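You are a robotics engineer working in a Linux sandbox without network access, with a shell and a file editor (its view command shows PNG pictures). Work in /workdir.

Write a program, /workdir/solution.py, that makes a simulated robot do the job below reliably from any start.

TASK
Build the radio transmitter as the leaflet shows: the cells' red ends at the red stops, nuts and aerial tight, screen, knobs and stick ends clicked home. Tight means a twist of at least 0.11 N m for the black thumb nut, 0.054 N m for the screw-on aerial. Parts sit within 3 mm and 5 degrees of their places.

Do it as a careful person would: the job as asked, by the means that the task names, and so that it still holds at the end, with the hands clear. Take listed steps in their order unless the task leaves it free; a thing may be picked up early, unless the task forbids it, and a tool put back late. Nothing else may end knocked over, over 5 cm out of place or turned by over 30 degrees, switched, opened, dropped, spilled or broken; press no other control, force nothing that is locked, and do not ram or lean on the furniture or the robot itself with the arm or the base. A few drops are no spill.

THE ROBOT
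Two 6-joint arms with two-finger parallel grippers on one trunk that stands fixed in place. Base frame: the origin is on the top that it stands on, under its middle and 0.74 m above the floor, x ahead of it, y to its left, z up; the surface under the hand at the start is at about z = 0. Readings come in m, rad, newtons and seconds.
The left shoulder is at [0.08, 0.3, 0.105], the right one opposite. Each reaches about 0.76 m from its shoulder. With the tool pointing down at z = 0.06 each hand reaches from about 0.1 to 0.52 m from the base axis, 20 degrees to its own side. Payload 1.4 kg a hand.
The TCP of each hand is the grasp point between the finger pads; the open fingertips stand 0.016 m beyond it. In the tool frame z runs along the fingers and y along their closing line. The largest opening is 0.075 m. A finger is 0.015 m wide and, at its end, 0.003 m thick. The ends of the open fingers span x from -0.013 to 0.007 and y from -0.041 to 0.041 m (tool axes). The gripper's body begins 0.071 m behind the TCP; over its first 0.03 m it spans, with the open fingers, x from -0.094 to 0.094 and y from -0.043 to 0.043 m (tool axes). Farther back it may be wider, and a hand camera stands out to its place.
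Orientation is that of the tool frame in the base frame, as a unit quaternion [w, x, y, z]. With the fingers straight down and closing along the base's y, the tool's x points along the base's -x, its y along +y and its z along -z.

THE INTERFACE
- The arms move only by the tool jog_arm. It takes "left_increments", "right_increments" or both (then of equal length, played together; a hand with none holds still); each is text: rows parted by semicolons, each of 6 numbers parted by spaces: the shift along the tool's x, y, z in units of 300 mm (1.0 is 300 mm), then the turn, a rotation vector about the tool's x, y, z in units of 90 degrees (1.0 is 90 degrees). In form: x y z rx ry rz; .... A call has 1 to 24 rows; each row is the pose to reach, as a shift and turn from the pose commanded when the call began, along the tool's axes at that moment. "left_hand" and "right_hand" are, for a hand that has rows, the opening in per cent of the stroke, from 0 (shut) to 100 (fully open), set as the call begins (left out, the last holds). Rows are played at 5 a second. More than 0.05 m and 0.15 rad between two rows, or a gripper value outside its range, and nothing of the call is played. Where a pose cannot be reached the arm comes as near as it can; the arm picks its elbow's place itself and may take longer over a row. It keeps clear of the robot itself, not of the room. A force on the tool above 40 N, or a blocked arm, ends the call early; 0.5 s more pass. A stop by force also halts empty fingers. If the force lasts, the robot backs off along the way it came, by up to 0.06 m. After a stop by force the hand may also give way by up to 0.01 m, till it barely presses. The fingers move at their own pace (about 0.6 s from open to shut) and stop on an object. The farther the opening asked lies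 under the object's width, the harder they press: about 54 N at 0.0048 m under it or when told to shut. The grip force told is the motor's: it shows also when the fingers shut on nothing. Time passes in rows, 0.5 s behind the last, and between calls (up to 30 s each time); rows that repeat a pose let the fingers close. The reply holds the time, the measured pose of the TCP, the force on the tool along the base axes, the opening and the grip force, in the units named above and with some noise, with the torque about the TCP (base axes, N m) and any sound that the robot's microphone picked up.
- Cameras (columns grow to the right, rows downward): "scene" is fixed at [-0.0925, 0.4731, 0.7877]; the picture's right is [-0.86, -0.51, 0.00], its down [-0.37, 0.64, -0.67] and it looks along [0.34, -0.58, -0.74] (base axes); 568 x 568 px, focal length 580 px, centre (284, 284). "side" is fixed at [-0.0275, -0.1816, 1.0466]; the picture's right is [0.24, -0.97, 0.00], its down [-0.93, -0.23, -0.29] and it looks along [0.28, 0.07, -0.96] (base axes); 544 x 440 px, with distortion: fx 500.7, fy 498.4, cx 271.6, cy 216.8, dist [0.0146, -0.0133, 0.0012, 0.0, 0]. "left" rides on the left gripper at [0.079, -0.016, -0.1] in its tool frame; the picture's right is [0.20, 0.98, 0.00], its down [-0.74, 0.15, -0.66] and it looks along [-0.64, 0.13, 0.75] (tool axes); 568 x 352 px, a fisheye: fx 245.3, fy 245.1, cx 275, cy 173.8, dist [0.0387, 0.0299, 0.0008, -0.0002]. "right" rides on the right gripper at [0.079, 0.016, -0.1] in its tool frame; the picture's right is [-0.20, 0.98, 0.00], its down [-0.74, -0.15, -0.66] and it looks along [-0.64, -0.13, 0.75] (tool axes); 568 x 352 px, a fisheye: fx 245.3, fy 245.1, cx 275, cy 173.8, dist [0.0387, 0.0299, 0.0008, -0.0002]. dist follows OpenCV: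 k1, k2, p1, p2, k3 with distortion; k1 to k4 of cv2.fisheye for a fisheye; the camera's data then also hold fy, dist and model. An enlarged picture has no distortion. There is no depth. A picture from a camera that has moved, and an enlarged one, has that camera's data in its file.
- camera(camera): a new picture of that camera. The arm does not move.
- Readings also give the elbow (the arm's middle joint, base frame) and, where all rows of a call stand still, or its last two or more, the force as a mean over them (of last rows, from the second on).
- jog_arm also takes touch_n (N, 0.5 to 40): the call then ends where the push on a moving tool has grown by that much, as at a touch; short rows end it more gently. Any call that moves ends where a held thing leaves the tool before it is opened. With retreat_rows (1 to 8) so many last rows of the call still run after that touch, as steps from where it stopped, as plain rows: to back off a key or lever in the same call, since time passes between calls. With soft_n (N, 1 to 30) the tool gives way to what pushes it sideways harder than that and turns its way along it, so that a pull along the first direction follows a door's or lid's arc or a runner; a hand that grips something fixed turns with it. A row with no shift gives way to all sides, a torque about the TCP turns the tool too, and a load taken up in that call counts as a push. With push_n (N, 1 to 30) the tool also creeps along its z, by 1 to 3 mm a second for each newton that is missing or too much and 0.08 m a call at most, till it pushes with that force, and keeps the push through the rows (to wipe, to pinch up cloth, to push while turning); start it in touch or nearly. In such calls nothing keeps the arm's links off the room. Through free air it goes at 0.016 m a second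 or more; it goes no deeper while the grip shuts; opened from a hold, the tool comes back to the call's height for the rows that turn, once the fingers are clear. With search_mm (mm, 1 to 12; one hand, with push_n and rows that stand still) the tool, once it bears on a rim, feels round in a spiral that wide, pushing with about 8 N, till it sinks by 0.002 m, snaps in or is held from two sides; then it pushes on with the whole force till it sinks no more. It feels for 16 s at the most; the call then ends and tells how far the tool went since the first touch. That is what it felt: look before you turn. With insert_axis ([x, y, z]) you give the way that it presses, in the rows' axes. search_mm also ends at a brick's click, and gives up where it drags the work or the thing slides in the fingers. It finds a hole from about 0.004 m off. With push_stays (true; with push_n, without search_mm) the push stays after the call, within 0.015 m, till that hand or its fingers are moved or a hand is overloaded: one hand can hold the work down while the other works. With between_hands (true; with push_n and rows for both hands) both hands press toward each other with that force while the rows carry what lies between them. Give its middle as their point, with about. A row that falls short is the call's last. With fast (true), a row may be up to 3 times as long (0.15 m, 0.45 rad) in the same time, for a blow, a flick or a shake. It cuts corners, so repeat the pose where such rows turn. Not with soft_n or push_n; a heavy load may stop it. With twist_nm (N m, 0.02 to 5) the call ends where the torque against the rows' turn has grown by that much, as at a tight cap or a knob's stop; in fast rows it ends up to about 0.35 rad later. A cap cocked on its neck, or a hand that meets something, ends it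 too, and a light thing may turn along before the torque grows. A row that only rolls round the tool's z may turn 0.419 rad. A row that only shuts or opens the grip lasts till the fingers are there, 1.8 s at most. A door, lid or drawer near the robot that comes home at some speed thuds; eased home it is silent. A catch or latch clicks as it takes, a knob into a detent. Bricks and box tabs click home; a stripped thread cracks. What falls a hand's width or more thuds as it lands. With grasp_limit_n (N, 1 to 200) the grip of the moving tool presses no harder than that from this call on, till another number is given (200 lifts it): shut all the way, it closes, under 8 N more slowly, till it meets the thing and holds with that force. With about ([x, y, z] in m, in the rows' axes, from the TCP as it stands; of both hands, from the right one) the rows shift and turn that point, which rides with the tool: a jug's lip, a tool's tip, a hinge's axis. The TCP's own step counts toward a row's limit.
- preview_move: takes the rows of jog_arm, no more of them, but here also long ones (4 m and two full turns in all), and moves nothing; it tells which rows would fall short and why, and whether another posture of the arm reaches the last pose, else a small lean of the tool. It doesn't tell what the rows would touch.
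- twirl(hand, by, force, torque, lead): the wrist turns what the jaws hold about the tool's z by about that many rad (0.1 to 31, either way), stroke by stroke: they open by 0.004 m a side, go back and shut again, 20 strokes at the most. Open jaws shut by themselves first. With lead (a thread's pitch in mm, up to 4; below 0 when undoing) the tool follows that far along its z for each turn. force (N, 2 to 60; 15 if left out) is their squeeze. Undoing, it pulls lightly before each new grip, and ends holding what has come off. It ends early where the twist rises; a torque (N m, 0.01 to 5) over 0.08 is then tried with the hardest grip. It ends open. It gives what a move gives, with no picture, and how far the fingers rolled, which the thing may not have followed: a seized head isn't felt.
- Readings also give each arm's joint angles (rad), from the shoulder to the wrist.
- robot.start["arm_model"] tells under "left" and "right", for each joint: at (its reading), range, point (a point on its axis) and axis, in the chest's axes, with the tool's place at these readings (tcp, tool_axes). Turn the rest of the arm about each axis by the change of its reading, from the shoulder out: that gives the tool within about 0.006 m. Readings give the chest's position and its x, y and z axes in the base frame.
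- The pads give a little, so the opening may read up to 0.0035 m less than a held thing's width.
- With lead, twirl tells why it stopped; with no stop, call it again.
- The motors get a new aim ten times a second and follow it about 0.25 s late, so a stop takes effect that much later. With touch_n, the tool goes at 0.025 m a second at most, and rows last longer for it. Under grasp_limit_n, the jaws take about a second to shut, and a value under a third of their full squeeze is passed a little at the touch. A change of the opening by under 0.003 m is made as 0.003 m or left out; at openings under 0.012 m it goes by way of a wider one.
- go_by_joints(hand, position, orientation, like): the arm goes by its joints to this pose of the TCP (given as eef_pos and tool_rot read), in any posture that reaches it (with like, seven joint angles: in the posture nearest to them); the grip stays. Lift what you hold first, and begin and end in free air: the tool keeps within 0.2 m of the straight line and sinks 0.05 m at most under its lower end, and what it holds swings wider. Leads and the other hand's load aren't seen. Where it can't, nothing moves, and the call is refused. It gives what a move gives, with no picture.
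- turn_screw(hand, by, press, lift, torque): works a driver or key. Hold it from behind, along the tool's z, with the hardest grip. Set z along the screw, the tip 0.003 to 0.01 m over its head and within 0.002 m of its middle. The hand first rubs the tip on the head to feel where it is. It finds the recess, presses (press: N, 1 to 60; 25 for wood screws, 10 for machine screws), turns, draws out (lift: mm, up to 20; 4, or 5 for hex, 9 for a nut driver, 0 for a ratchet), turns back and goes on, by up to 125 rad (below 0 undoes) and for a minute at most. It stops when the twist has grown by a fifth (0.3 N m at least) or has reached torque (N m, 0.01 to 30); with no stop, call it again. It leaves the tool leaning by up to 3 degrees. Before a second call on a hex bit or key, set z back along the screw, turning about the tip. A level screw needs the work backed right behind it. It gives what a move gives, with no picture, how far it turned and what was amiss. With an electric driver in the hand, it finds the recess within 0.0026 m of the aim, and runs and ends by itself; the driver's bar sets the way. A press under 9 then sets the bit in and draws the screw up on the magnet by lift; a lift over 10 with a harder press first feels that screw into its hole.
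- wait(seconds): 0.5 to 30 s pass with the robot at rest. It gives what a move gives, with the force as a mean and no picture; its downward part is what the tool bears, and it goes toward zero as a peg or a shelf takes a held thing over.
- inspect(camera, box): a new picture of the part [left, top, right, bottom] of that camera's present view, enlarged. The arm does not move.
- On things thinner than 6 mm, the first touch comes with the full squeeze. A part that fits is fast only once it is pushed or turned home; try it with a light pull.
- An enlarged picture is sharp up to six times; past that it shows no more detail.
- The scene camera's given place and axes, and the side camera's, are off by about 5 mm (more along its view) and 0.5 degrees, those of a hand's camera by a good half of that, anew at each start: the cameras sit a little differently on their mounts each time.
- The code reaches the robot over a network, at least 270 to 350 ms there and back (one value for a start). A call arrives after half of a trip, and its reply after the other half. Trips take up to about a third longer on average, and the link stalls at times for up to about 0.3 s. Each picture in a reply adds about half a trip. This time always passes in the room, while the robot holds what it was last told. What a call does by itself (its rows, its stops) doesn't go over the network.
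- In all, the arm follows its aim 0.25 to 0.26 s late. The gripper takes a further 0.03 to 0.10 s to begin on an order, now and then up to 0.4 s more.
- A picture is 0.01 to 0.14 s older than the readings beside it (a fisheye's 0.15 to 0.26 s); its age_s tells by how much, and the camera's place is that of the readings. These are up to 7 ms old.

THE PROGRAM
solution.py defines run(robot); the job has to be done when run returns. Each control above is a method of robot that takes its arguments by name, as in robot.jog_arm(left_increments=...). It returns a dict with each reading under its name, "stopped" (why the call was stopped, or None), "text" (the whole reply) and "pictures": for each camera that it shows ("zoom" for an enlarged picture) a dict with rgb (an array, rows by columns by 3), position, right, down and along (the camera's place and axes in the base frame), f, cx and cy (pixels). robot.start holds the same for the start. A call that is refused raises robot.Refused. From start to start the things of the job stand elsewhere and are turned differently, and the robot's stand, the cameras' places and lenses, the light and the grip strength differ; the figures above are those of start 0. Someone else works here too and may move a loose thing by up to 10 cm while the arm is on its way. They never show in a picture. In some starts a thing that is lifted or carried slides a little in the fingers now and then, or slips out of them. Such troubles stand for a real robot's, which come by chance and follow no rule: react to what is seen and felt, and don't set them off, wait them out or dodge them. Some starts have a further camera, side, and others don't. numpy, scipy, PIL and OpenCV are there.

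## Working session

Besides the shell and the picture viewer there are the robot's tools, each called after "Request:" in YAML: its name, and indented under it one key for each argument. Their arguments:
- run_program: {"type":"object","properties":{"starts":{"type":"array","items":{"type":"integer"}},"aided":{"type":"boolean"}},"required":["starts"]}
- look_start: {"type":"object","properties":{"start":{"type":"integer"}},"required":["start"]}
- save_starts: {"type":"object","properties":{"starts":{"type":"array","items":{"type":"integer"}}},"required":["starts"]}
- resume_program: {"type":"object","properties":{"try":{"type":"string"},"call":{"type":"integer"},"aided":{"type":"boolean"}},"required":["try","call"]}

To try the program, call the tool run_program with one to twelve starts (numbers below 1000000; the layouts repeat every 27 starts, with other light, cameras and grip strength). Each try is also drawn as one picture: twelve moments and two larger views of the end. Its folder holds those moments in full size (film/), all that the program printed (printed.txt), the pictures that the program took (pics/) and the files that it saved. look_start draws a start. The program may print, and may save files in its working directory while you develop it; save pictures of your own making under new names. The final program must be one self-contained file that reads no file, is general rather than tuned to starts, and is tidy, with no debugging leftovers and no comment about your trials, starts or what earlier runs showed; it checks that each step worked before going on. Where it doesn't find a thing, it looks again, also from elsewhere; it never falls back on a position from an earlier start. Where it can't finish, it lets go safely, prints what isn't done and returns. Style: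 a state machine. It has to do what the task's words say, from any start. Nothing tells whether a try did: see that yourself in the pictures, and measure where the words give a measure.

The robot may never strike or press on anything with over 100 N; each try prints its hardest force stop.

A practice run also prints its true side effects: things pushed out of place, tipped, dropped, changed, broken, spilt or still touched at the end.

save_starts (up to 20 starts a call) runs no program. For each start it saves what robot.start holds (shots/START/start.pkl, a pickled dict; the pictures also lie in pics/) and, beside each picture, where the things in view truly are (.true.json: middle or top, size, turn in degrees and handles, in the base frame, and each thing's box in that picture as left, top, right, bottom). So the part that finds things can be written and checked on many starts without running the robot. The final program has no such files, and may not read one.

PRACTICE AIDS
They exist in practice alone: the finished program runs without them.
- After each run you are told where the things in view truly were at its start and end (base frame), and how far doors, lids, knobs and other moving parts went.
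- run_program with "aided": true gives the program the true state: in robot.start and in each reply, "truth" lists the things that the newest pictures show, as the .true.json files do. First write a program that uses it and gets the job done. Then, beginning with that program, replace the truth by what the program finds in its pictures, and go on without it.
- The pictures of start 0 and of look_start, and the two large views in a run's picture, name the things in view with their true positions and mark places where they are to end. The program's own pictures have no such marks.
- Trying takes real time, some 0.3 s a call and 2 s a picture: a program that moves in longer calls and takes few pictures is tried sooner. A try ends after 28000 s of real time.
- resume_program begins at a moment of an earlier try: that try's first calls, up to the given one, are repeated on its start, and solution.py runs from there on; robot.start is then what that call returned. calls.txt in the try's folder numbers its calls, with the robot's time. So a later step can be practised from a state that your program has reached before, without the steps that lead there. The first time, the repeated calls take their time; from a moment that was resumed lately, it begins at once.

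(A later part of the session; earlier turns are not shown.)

```bash
cd /workdir; for n in 12 2 4; do grep -E "BARRED|ORACLE|plan|==" /tmp/fake/$n/log.txt | tail -22 | head -9| cut -c1-200; echo; done; grep -A22 "== carry face" /tmp/fake/9/log.txt | cut -c1-170 | head -26
```

```text
 313  440.6 == approach face shell pat 0.97 real 18 cpu 20
 318  444.8 == grasp face shell pat 0.97 real 18 cpu 20
 323  451.2 == carry face shell pat 0.97 real 18 cpu 20
 327  459.0 == align face shell pat 0.97 real 18 cpu 20
 329  460.4 == insert face shell pat 0.97 real 18 cpu 20
 334  467.6 == check face shell pat 0.97 real 18 cpu 20 h 0.7
 338  471.6 == choose thumb nut pat 1.00 real 19 cpu 20
 338  471.6 plan thumb nut [ 0.3  -0.17  0.01] 0 0.0s None
 338  471.6 plan thumb nut [ 0.44 -0.22  0.01] 0 0.0s None

 358  483.8 == approach face shell pat 0.97 real 38 cpu 40
 363  488.8 == grasp face shell pat 0.97 real 38 cpu 40
 368  495.2 == carry face shell pat 0.97 real 38 cpu 40
 372  502.0 == align face shell pat 0.97 real 38 cpu 40
 374  503.4 == insert face shell pat 0.97 real 39 cpu 40
 379  510.6 == check face shell pat 0.97 real 39 cpu 40 h 1.4
 383  514.6 == choose thumb nut pat 1.00 real 39 cpu 40
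 383  514.6 plan thumb nut [ 0.26 -0.29  0.01] 0 0.0s None
 383  514.6 plan thumb nut [ 0.37 -0.33  0.01] 0 0.0s None

 245  358.6 == choose cell pat 0.72 real 30 cpu 32
 245  358.6 plan cell [ 0.14 -0.07 -0.  ] 1 4.4s [('left', 90, '', 18, 32, 0.68, array([ 0.14, -0.07,  0.01])), ('left', 90, '', 18, 22, 3.25, array([0.16, 0.18, 0.02]))]
 245  358.6 == approach cell pat 0.70 real 35 cpu 36
 247  359.6 BARRED -0.012
 248  359.6    ORACLE bars left [0.15 0.19 0.03]
 248  359.6 == choose cell pat 0.70 real 35 cpu 36
 248  359.6 plan cell [ 0.14 -0.07 -0.  ] 0 0.1s None
 252  364.0 == choose cell pat 0.47 real 35 cpu 37
 252  364.0 plan cell [ 0.14 -0.07 -0.  ] 1 4.3s [('left', 90, '', 18, 32, 0.68, array([ 0.14, -0.07,  0.01])), ('left', 90, '', 18, 22, 3.25, array([0.16, 0.18, 0.02]))]

 380  527.8 == carry face shell pat 0.97 real 23 cpu 25
 381  532.0    travel left 6 q [-0.55 -0.16  2.04  1.29  0.01 -1.84] left [-0.  0. -0. -0. -0. -0.]
 382  532.0  pic 106 locate back shell True 0.8 100 moved [ 0. -0.  0.  0. -0.  0.] z -0.0 tilt 0.00
 383  534.4    travel left 4 q [-0.44  0.4   1.44  1.32  0.01 -1.73] left [-0.  0. -0. -0. -0. -0.]
 384  534.4  pic 107 load face shell True 0.8 off [ 0.  0. -0. -0.  0. -0.] 
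 384  534.4 == align face shell pat 0.97 real 24 cpu 25
 385  535.4    glide [  0.33  -0.14 -19.83] left [-0.06 -0.1  -0.    0.    0.   -0.02]
 386  535.4  pic 108 load face shell True 0.8 off [ 0.  0.  0. -0.  0.  0.] 
 386  535.4 == insert face shell pat 0.97 real 24 cpu 25
 387  536.8    glide [-0.07 -0.1  -4.86] left [-0.01 -0.71 -2.28 -0.07 -0.19  0.11]
 388  538.4    press 2.5 [ 0.05  0.7  19.09  0.07  0.19 -0.11]
 389  544.0    rub [ 0.05  0.7  19.09  0.07  0.19 -0.11]
 390  544.0  pic 109 load face shell True 0.8 off [-0. -0. -0.  0.  0.  0.] 
 390  544.0 == retry face shell pat 0.97 real 24 cpu 25 h 19.1
 392  546.6    glide [0.   0.   9.91] left [-0. -0.  0. -0.  0.  0.]
 392  546.6 == carry face shell pat 0.92 real 24 cpu 25
 393  549.2    travel left 5 q [-0.54 -0.16  2.06  1.27  0.01 -1.83] left [0. 0. 0. 0. 0. 0.]
 394  549.2  pic 110 locate back shell True 0.8 100 moved [ 0. -0. -0. -0. -0. -0.] z -0.0 tilt 0.00
 395  551.6    travel left 4 q [-0.44  0.41  1.41  1.35  0.01 -1.72] left [-0. -0. -0.  0.  0.  0.]
 396  551.6  pic 111 load face shell True 0.8 off [-0.  0. -0. -0. -0. -0.] 
 396  551.6 == align face shell pat 0.92 real 24 cpu 25
 397  553.0    glide [  0.23  -1.56 -24.62] left [-0.08 -2.14 -6.94 -0.2  -0.57  0.34]
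 398  554.0    glide [-0.08 -2.14 -6.94] left [-0.08 -2.14 -6.94 -0.2  -0.57  0.34]
 399  554.0  pic 112 load face shell True 0.8 off [-0.  0.  0. -0. -0.  0.] 
 400  555.0    glide [-0.08 -2.14 -2.08] left [-0.08 -2.14 -6.94 -0.2  -0.57  0.34]
 401  556.0    glide [ -0.08  -2.14 -11.8 ] left [-0.1  -2.17 -6.94 -0.2  -0.57  0.34]
```

```bash
cd /workdir; wc -l src/*.py; cat src/m_job.py
```

```text
    91 src/a_head.py
   165 src/b_shapes.py
   264 src/c_parts.py
   157 src/d_vision.py
   202 src/e_arm.py
   123 src/f_world.py
   203 src/g_hand.py
   201 src/h_plan.py
   194 src/i_look.py
   189 src/j_find.py
   570 src/m_job.py
   172 src/z_dev.py
  2531 total


# ---------------------------------------------------------------- the job

class Unfinished(Exception):
    """The job can't go on."""


class Job:
    """The state machine: each state does its work, checks it, and returns the next state."""

    OVERHEAD = 55 * MM

    def __init__(self, robot):
        self.body = Body(robot)
        self.things, self.seated, self.steps = [], {}, list(STEPS)
        self.sight = Sight(self.body, self.things)
        self.first_wall = min(-0.42, self.body.hands[1].pose[1, 3] - 0.1)
        self.chart = Chart([hand.foot for hand in self.body.hands], self.first_wall)
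        self.chance = np.random.default_rng(0)
        self.thing = self.taking = self.leaving = self.spin = self.last_seen = self.turning = None
        self.final, self.patience, self.barred, self.misses, self.clicks = False, 1.0, [], 0, 0

    def run(self):
        state = self.wake
        try:
            while state:
                try:
                    state = state()
                except Slip:
                    state = self.recover
        except (Unfinished, self.body.robot.Refused) as reason:
            self.give_up(reason)

    def give_up(self, reason):
        """Puts down what is held, draws the hands back and tells what is left."""
        print("Not done:", ", ".join(step.kind.name for step in self.steps), "-", reason)
        self.patience = 1.0
        with contextlib.suppress(Unfinished, Slip, self.body.robot.Refused):
            while self.taking and self.hand.load:
                self.put_aside()()
        with contextlib.suppress(Slip, self.body.robot.Refused):
            self.withdraw()

    def spend(self, share):
        """Uses up a share of the patience that there is for one step."""
        self.patience -= share
        if self.patience < 0:
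            raise Unfinished("the " + self.step.kind.name + " could not be put in")

    @property
    def step(self):
        return self.steps[0]

    @property
    def hand(self):
        return self.taking.hand

    @property
    def back(self):
        return next((thing for thing in self.things if thing.kind is BACK), None)

    def loose(self, kind):
        return [thing for thing in self.things if thing.kind is kind and thing not in self.seated.values()]

    def missing(self, kind):
        return kind.count - sum(thing.kind is kind for thing in self.things)

    # ------------------------------------------------------------ moving about

    def planner(self, without=None, blanket=0.0):
        return Planner(self.body.hands, self.chart.relief([thing for thing in self.things if thing is not without], blanket),
                       self.barred)

    def go(self, hand, pose, opening=None):
        """Brings the hand to a pose by a clear way, over all loose things if it can, and tells whether it got there."""
        width = hand.opening if opening is None else max(opening, hand.opening)
        for blanket in (self.OVERHEAD, 0.0):
            planner = self.planner(blanket=blanket)
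            way = planner.route(hand, pose, width)
            if way is None and self.park(self.body.other(hand)):
                way = planner.route(hand, pose, width)
            if way is not None:
                return not hand.travel(way, opening)
        return False

    def park(self, hand):
        """Folds the arm away over its own side, and tells whether it had to move."""
        folded = np.array([0.1 * hand.side, -0.1, 1.6, 1.4, 0, np.clip(hand.joints[5], -0.5, 0.5)])
        if np.abs(hand.joints - folded)[:5].max() < 0.1:
            return False
        for blanket in (self.OVERHEAD, 0.0):
            way = self.planner(blanket=blanket).route(hand, hand.arm.links(folded)[6, 0], hand.opening)
            if way is not None:
                return not hand.travel(way)
        return False

    def visit(self, hand, point, span, distance):
        """Brings the hand's camera over a point, and tells whether it could."""
        views, costs = self.sight.views(hand, self.planner(blanket=self.OVERHEAD), point, span, distance)
        order = np.argsort(costs + 0.5 * self.chance.random(len(costs)))
        return any(self.go(hand, hand.arm.links(views[number])[6, 0]) for number in order[:4])

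    def frame_on(self, hand, thing):
        """A picture of a thing from where the hand is."""
        spread = 3 * thing.doubt + 6 * MM + self.sight.sway(hand, hand.joints, thing.middle)[:3, :3].trace() ** 0.5
        return hand.picture(carry(thing.pose, thing.shape.corners), spread)

    # ------------------------------------------------------------ getting to know the arms and the table

    def wake(self):
        """Finds how the cameras sit on the hands, and a shell to calibrate the arms by."""
        cameras = [camera for camera in ("scene", "side") if camera in self.body.robot.start["pictures"]]
        pictures = [self.body.overview(camera) for camera in cameras]
        for hand in self.body.hands:
            self.park(hand)
            trim_camera(hand)
        pictures += [self.body.overview(camera) for camera in cameras]
        self.take_stock(pictures, (BACK, FACE), 0.74)
        for distance in (0.4, 0.33, 0.44):
            if not self.things:
                self.take_stock(self.sweep(self.chart.around(np.array([0.28, 0]), 0.25), distance), (BACK, FACE), 0.7)
        if not self.things:
            raise Unfinished("neither shell is to be seen")
        for thing in self.things:
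            thing.doubt = 0.01
        self.chart = Chart([hand.foot for hand in self.body.hands], self.first_wall)
        return self.calibrate

    def calibrate(self):
        """Looks at the shells with each hand from the sides that tell most about the arm's errors."""
        marks = list(self.things)
        for hand in self.body.hands:
            self.park(self.body.other(hand))
            planner, seen = self.planner(blanket=self.chart.UNSEEN), 0
            for _ in range(14):
                if seen == 8:
                    break
                distances, margin = ((0.22, 0.32), 0.015) if seen > 1 else ((0.36,), 0.04)
                options = [(cost - self.sight.gain(hand, joints, mark.middle), mark, joints)
                           for mark in marks for distance in distances
                           for joints, cost in zip(*self.sight.views(hand, planner, mark.middle, 0.1, distance, margin))]
                for _, mark, joints in sorted(options, key=lambda option: option[0] + self.chance.random())[:6]:
                    way = planner.route(hand, hand.arm.links(joints)[6, 0], hand.opening)
                    if way is not None and not hand.travel(way):
                        seen += self.sight.locate(self.frame_on(hand, mark), mark) is not None
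                        break
                for mark in marks:
                    if mark.spot is not None:
                        x, y, yaw = self.sight.calibration.spots[mark.spot]
                        mark.pose = frame(rot_z(yaw), [x, y, 0])
            if seen < 3:
                raise Unfinished("the " + hand.name + " arm can't be calibrated")
        return self.survey

    def sweep(self, wanted, distance):
        """Pictures from that distance which between them show the wanted cells of the chart."""
        pictures, chart, span = [], self.chart, 0.38 * distance
        chances = 2 * wanted
        for hand in sorted(self.body.hands, key=lambda hand: hand.pose[1, 3] * hand.side):
            while True:
                own = (chances > 0) & (chart.y * hand.side >= 0) & (chart.y > chart.wall - 0.12)
                amount = cv2.boxFilter(own.astype(np.float32), -1, (int(1.3 * span / chart.PITCH) | 1,) * 2, normalize=False)
                worthwhile = amount >= (200 if distance > 0.35 else 8)
                if not worthwhile.any():
                    break
                pull = worthwhile * cv2.GaussianBlur(amount, (0, 0), 6) * np.exp(-norm(chart.points - hand.pose[:3, 3]) / 0.5)
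                point = chart.points[np.unravel_index(pull.argmax(), pull.shape)]
                if abs(point[1]) < 0.2:
                    self.park(self.body.other(hand))
                if self.visit(hand, point, span, distance):
                    pictures.append(hand.picture(point, span))
                    labels = tones_of(pictures[-1])
                    chances[chart.add(pictures[-1], labels == TONES.index("table"), labels > 0)] = 0
                    chart.update(self.things)
                chances -= chart.around(point, span)
        return pictures

    def take_stock(self, pictures, kinds, least, toppled=False):
        """Adds the missing things of those kinds that the pictures show."""
        for kind in kinds:
            if self.missing(kind):
                found = find(pictures, kind, self.things, self.chart, self.sight.sway, least - 0.12 * (kind is TRAY), toppled)
                self.things += [thing for _, thing in found[:self.missing(kind)]]
                self.chart.update(self.things)

    def survey(self):
        """Looks over the whole table, then closer at what is not explained."""
        self.take_stock(self.sweep(self.chart.bench, 0.36), KINDS, 0.73)
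        for distance, least in ((0.27, 0.71), (0.22, 0.68)):
            if any(self.missing(kind) for kind in KINDS if kind is not TRAY):
                self.take_stock(self.sweep(self.chart.puzzling, distance), KINDS, least, True)
        return self.choose

    def search(self):
        """Looks for a part that isn't where it was: near that place first, then everywhere."""
        kind = self.step.kind if self.back else BACK
        rounds = [(self.chart.bench, 0.33, 0.7), (self.chart.bench, 0.26, 0.64)]
        if self.last_seen is not None:
            rounds[:0] = [(self.chart.around(self.last_seen, radius), 0.28, least) for radius, least in ((0.06, 0.72), (0.14, 0.68))]
        missing = self.missing(kind)
        for wanted, distance, least in rounds:
            self.take_stock(self.sweep(wanted, distance), [kind], least, True)
            if self.missing(kind) < missing:
                return self.choose
        if self.back and self.loose(kind):
            return self.choose
        raise Unfinished("the " + kind.name + " is nowhere to be seen")

    def lose(self, thing):
        self.last_seen = thing.middle
        self.things.remove(thing)
        return self.search

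    def recover(self):
        """Opens the hand that has lost its load, and has the load looked for."""
        hand = self.hand
        self.last_seen, hand.load = hand.pose[:3, 3], None
        hand.set_opening(hand.grip.width + 8 * MM)
        return self.search

    def move_work(self, motion):
        for thing in (self.back, *self.seated.values()):
            thing.pose = motion @ thing.pose

    def locate_work(self, picture):
        """Moves the shell and all that is in it to where the picture shows it, and tells whether it does."""
        mark = self.seated.get(FACE_STEP, self.back)
        seen = Thing(mark.kind, mark.pose, 2.5 * MM)
        if not self.sight.locate(picture, seen):
            return False
        self.move_work(seen.pose @ inverse(mark.pose))
        return True

    def track(self):
        """Has a free hand look for the shell, with all that is in it, round the place where it was."""
        self.spend(0.1)
        parts, before = [self.back, *self.seated.values()], self.back.pose
        pieces = [piece.moved(inverse(before) @ part.pose) for part in parts for piece in part.shape.pieces]
        work = Kind("radio", pieces, 1, ("white" if FACE_STEP in self.seated else "dark", " ".join(TONES[2:]), 9000, 60000))
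        others = [thing for thing in self.things if thing not in parts]
        hands = [hand for hand in self.body.hands if not hand.load]
        for attempt, hand in zip(range(10), itertools.cycle(hands)):
            point = (before[:3, 3] + self.chance.normal(0, 0.012 * attempt, 3)) * [1, 1, 0]
            self.park(self.body.other(hand))
            if self.visit(hand, point, 0.15, 0.38):
                for _, found in find([hand.picture(point, 0.2)], work, others, self.chart, self.sight.sway, 0.62)[:1]:
                    self.move_work(frame(rot_z(heading(found.pose[:3, 0])), found.pose[:3, 3] * [1, 1, 0]) @ inverse(before))
                    self.chart.update(self.things)
                    return self.reroute if self.hand.load else self.choose
        raise Unfinished("the shell is nowhere to be seen")

    # ------------------------------------------------------------ fetching a part

    @property
    def seat(self):
        step = self.step
        return self.seated[step.on].pose @ inverse(step.on.seat) @ step.seat if step.on else self.back.pose @ step.seat

    def goals(self, planner):
        """The stances in which the next part can be put in."""
        step = self.step
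        return planner.stances(step.kind, step.kind.grips, shifted(self.seat, step.short * UP), step.rise + 0.012,
                               most_lean=DEG if step.push or step.twist else 25 * DEG, least_room=0.04)

    def choose(self):
        """Picks the next step's part, and how to bring it to its seat."""
        if not self.steps:
            return self.withdraw
        kind = self.step.kind
        self.spend(0.025)
        if not self.back or not self.loose(kind):
            return self.search
        for self.thing in sorted(self.loose(kind), key=lambda thing: (thing is not self.thing, norm(thing.middle - self.back.middle))):
            planner = self.planner(self.thing)
            goals = self.goals(planner)
            taking, leaving = planner.transfer(self.thing, goals)
            if taking:
                self.taking, self.leaving, self.final = taking, leaving, leaving in goals.values()
                return self.approach
        self.spend(0.2)
        self.barred = []
        self.sweep((self.chart.around(self.thing.middle, 0.16) | self.chart.around(self.back.middle, 0.22)) & self.chart.puzzling, 0.25)
        return self.choose

    def hover(self, tool, opening):
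        """The pose straight over a tool's pose that is clear of all loose things."""
        joints = self.planner(blanket=self.OVERHEAD).raised(self.hand, tool, opening, 5 * MM)[-1]
        return self.hand.arm.links(joints)[6, 0]

    def bar(self, stance):
        self.barred.append(stance)
        return self.reroute if self.hand.load else self.choose

    def approach(self):
        """Looks at the part from just above it."""
        hand, thing, stance = self.hand, self.thing, self.taking
        self.park(self.body.other(hand))
        hand.set_opening(stance.opening, 1)
        for other in (stance, self.leaving):
            if not hand.reaches(shifted(other.tool, -2 * MM * UP)):
                return self.bar(other)
        if not self.go(hand, self.hover(stance.tool, stance.opening)):
            return self.bar(stance)
        before, thing.doubt = thing.middle, max(thing.doubt, 4 * MM)
        picture = self.frame_on(hand, thing)
        fit = self.sight.locate(picture, thing)
        if not fit or merit(picture, thing.kind, fit) < 0.5:
            return self.lose(thing)
        part = thing.kind.nearest(thing.pose, stance.part)
        if norm(thing.middle - before) > 8 * MM or norm(gap(part, stance.part)[3:]) > 15 * DEG:
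            return self.choose
        stance.part = part
        return self.grasp

    def grasp(self):
        """Lowers the open fingers round the part, shuts them and lifts it."""
        hand, thing, stance = self.hand, self.thing, self.taking
        tool, above = stance.part @ stance.grip.pose, hand.pose
        hand.glide(shifted(tool, 14 * MM * UP), stride=0.012)
        if hand.glide(tool, stride=0.005)[2] > -3 * MM:
            hand.settle(tool, 0.7 * MM, 2)
            held = inverse(hand.pose) @ stance.part
            hand.set_opening(0, 4)
            if -5 * MM < hand.opening - stance.grip.width < 2 * MM:
                hand.anchor = hand.in_hand = self.squared(held, stance.grip)
                hand.load, hand.grip = thing, stance.grip
                self.things.remove(thing)
                hand.glide(shifted(hand.pose, 0.025 * UP), stride=0.01)
                self.sight.weigh_load(hand.picture(self.framing()))
                return self.carry if self.final else self.set_down
            hand.set_opening(stance.opening)
        hand.glide(above)
        self.spend(0.05)
        return self.bar(stance) if self.chance.random() < 0.5 else self.choose

    @staticmethod
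    def squared(held, grip):
        """How a part sits in the hand once the pads have centred and squared it."""
        nominal = inverse(grip.pose)
        pivot = np.array([0, 0, 12 * MM])
        miss = gap(shifted(held, -pivot) @ inverse(shifted(nominal, -pivot)), np.eye(4)) * [1, 0, 1, 0, 1, 0]
        return frame(None, pivot) @ nudged(np.eye(4), miss) @ shifted(nominal, -pivot)

    def framing(self, *others):
        """Points round the load, for a picture of it."""
        pose, shape = self.hand.pose @ self.hand.in_hand, self.hand.load.shape
        corners = carry(pose, shape.corners)
        return np.vstack([corners + unit(corners - carry(pose, shape.middle)) * 0.012, *others])

    def reroute(self):
        """Finds a new way to the seat for the load, or else a place on the table."""
        self.spend(0.03)
        self.leaving = self.goals(self.planner()).get((self.hand, self.hand.grip))
        return self.carry if self.leaving else self.put_aside

    def put_aside(self):
        """Finds a place on the table for the load."""
        self.spend(0.05)
        key = self.hand, self.hand.grip
        stances = [stop[key] for stop in self.planner().stops(self.thing, [self.hand.grip]) if key in stop]
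        self.leaving = min(stances, key=lambda stance: stance.cost, default=self.taking)
        return self.set_down

    def set_down(self):
        """Stands the load on the table."""
        hand, thing, stance = self.hand, self.thing, self.leaving
        if not self.go(hand, shifted(stance.part, 0.02 * UP) @ inverse(hand.in_hand)):
            return self.bar(stance)
        self.sight.weigh_load(hand.picture(self.framing()))
        tool = stance.part @ inverse(hand.in_hand)
        if hand.glide(shifted(tool, 3 * MM * UP), stride=0.006, free=False)[2] < -6 * MM:
            hand.glide(shifted(hand.pose, 0.03 * UP))
            return self.bar(stance)
        for _ in range(4):
            if hand.glide(shifted(tool, (min(hand.pose[2, 3] - tool[2, 3], 2 * MM) - 4 * MM) * UP), 0.002, free=False)[2] < -1.3 * MM:
                break
        self.release(stance.opening)
        return self.choose if self.sight.locate(self.frame_on(hand, thing), thing) else self.lose(thing)

    def let_go(self):
        """Counts the load among the things again, where it now is."""
        hand = self.hand
        thing, hand.load = hand.load, None
        thing.put(hand.pose @ hand.in_hand, 3 * MM)
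        self.things.append(thing)

    def release(self, opening):
        """Eases the hand, opens it and draws it up."""
        hand = self.hand
        hand.press(0, 1)
        if hand.load:
            self.let_go()
        hand.set_opening(opening, 1)
        hand.glide(shifted(hand.pose, 0.03 * UP), stride=0.008)

    # ------------------------------------------------------------ putting a part in

    def over_seat(self, height):
        """The tool's pose that holds the load so high over its seat."""
        return shifted(self.seat, height * self.back.pose[:3, 2]) @ self.spin @ inverse(self.hand.in_hand)

    @property
    def height(self):
        return self.hand.pose[2, 3] - self.over_seat(0)[2, 3]

    def carry(self):
        """Brings the load over its seat, and makes sure that the work is still there."""
        hand, step, before = self.hand, self.step, self.seat
        self.spin = frame(before[:3, :3].T @ step.kind.nearest(before, self.leaving.part)[:3, :3])
        hover = self.hover(self.over_seat(step.rise + 10 * MM), hand.opening)
        if step.kind is FACE:
            asides = [hover @ frame(None, [back, side * far, 0]) for far, back in ((0.15, 0), (0.13, -0.05), (0.13, 0.05)) for side in (-1, 1)]
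            asides[:2] = sorted(asides[:2], key=lambda pose: norm(pose[:3, 3] - hand.pose[:3, 3]))
            looks = (hand.picture(carry(self.back.pose, BACK.shape.box)) for pose in asides
                     if joint_room(hand.arm.joints(pose)) > 0.05 and self.go(hand, pose))
            if not any(map(self.locate_work, looks)) and self.misses % 2 == 0:
                self.misses += 1
                return self.track
            hover = self.hover(self.over_seat(step.rise + 10 * MM), hand.opening)
        if not self.go(hand, hover):
            return self.bar(self.leaving)
        if not self.study_seat():
            return self.track
        return self.reroute if norm(gap(self.seat, before) * [1, 1, 0, 0, 0, 0.08]) > 12 * MM else self.align

    def study_seat(self):
        """Measures the load and the work in one picture, and tells whether the work is there."""
        step = self.step
        picture = self.hand.picture(self.framing(carry(self.seat, circle(0, 0, 0, 70, 8)) + step.rise * UP))
        self.sight.weigh_load(picture)
        if step.kind is FACE:
            return True
        if not self.locate_work(picture):
            return False
        guide = self.seated.get(step.on, self.back)
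        if step.on or FACE_STEP in self.seated:
            fit = self.sight.refine(picture, guide, [0.8, 0.8, 0.2], [0.2, 0.2, 0.5])
            if fit.score > FIRM:
                guide.pose = nudged(guide.pose, gap(fit.pose, guide.pose) * [1, 1, 0, 0, 0, 1])
        return True

    def align(self):
        """Holds the load just over its guide."""
        hand, clear = self.hand, self.step.rise + 2.5 * MM
        for _ in range(4):
            target = self.over_seat(clear)
            miss = gap(target, hand.pose)
            if miss[2] < -6 * MM and norm(miss[:2]) > 2 * MM:
                hand.glide(shifted(target, -0.7 * miss[2] * UP))
            if norm(miss[:2]) < 1.5 * MM and abs(miss[2]) < 4 * MM:
                hand.settle(target, 0.45 * MM)
                return self.insert
            hand.settle(target, 1.5 * MM, 2)
            self.study_seat()
        return self.retry

    def retry(self):
        """Lifts the load off for another go; when that has failed too often, it is put down and taken anew."""
        self.spend(0.06)
        self.misses += 1
        self.hand.press(0, 1)
        self.hand.glide(shifted(self.hand.pose, max(self.step.rise + 10 * MM - self.height, 5 * MM) * UP), stride=0.005, free=False)
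        if self.misses % 3:
            return self.carry
        self.barred.append(self.leaving)
        return self.put_aside

    def lower(self, height):
        """Lowers the load by stages, and tells whether nothing held it up."""
        for _ in range(8):
            before = self.height
            if before < height + 1.2 * MM:
                return True
            left = self.hand.glide(self.over_seat(max(before - 5 * MM, height)), stride=0.003, free=False)
            if left[2] < -1.8 * MM or self.height > before - 0.3 * MM:
                return False
        return False

    def insert(self):
        """Lowers the load along its guide, and rubs it in where it catches on the rim."""
        hand, step = self.hand, self.step
        entered = step.rise - 2.5 * MM if step.push or step.twist else step.short + 2 * MM
        self.clicks = self.body.clicks
        if self.lower(step.short + 1 * MM):
            hand.settle(self.over_seat(step.short + 1 * MM), 0.5 * MM, 2, free=False)
        if not step.short or self.height > entered:
            hand.press(2.5)
        if self.height > entered:
            hand.rub(2, 3 * MM)
        if self.height > entered:
            self.study_seat()
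        if self.height > entered:
            return self.retry
        return self.push if step.push else self.start_thread if step.twist else self.check

    def push(self):
        """Presses the load harder and harder till it clicks home."""
        for force in (10, 18, 25, 31, 36):
            if self.body.clicks > self.clicks:
                break
            self.hand.press(force)
        return self.check if self.body.clicks > self.clicks else self.retry

    def start_thread(self):
        """Leaves the load standing on its thread, and works out the strokes that turn it."""
        hand = self.hand
        self.let_go()
        self.turning = self.planner(self.thing).turning(hand, shifted(self.seat, 2 * MM * UP) @ self.spin, hand.grip, self.leaving.opening)
        return self.run_down

    def along(self):
        """The number of the stroke's posture that the hand is nearest to."""
        return np.abs(self.turning[:, 5] - self.hand.joints[5]).argmin()

    def turn_back(self, number):
        """Opens the fingers and turns them back to that posture of the stroke."""
        path = self.turning[number:self.along() + 1][::2][::-1]
        self.hand.stroke(np.vstack([path, self.turning[number]]), self.hand.grip.width + 14 * MM, fast=True)

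    def run_down(self):
        """Turns the part down its thread, stroke by stroke, till it bears on its seat."""
        hand, first = self.hand, max(len(self.turning) - 24, 0)
        for _ in range(60):
            ahead = self.turning[self.along() + 1:][:23]
            if len(ahead) and hand.stroke(ahead, 0, 2, fast=True, twist_nm=0.4 * self.step.twist):
                return self.tighten
            self.turn_back(first)
        raise Unfinished("the " + self.step.kind.name + " does not come tight")

    def tighten(self):
        """Presses on the part, so that the work stays put, and turns it slowly till the twist is reached."""
        hand = self.hand
        self.spend(0.05)
        self.turn_back(max(len(self.turning) // 2 - 3, 0))
        hand.set_opening(0, 3)
        hand.press(8)
        ahead = self.turning[self.along():][:6]
        path = np.vstack([np.linspace(start, end, 5)[1:] for start, end in zip(ahead, ahead[1:])])
        if hand.stroke(path, None, 8, twist_nm=self.step.twist):
            return self.check
        hand.press(0, 1)
        return self.run_down

    def check(self):
        """Lets the part go, and looks whether it is in its seat."""
        hand, step, thing = self.hand, self.step, self.thing
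        self.release(min(self.leaving.opening, hand.grip.width + (4 if step.short else 8) * MM))
        for look in range(3):
            if look:
                self.visit(hand, self.seat[:3, 3], 0.05, 0.2)
            picture = hand.picture(carry(self.seat, circle(0, 0, 0, 180 if step.kind is FACE else 110, 8)))
            self.locate_work(picture)
            fit = match(picture, thing.shape, [self.seat], spread_of([0.7, 0.7, 4], [3, 3, 2]), self.sight.screens(picture, thing))
            miss = gap(fit.pose, self.seat) * (fit.score > FIRM)
            if step.push or step.twist or fit.score > 0.5 and norm(miss[:2]) < 2.6 * MM and miss[2] < 4 * MM and norm(miss[3:]) < 4.5 * DEG:
                thing.pose = nudged(self.seat, miss * [1, 1, 0, 0, 0, 1])
                self.seated[self.steps.pop(0)] = thing
                self.patience, self.barred, self.misses = 1.0, [], 0
                return self.choose
        thing.pose = fit.pose
        return self.choose if fit.score > 0.55 else self.lose(thing)

    def withdraw(self):
        for hand in self.body.hands:
            self.park(hand)


def run(robot):
    Job(robot).run()
```

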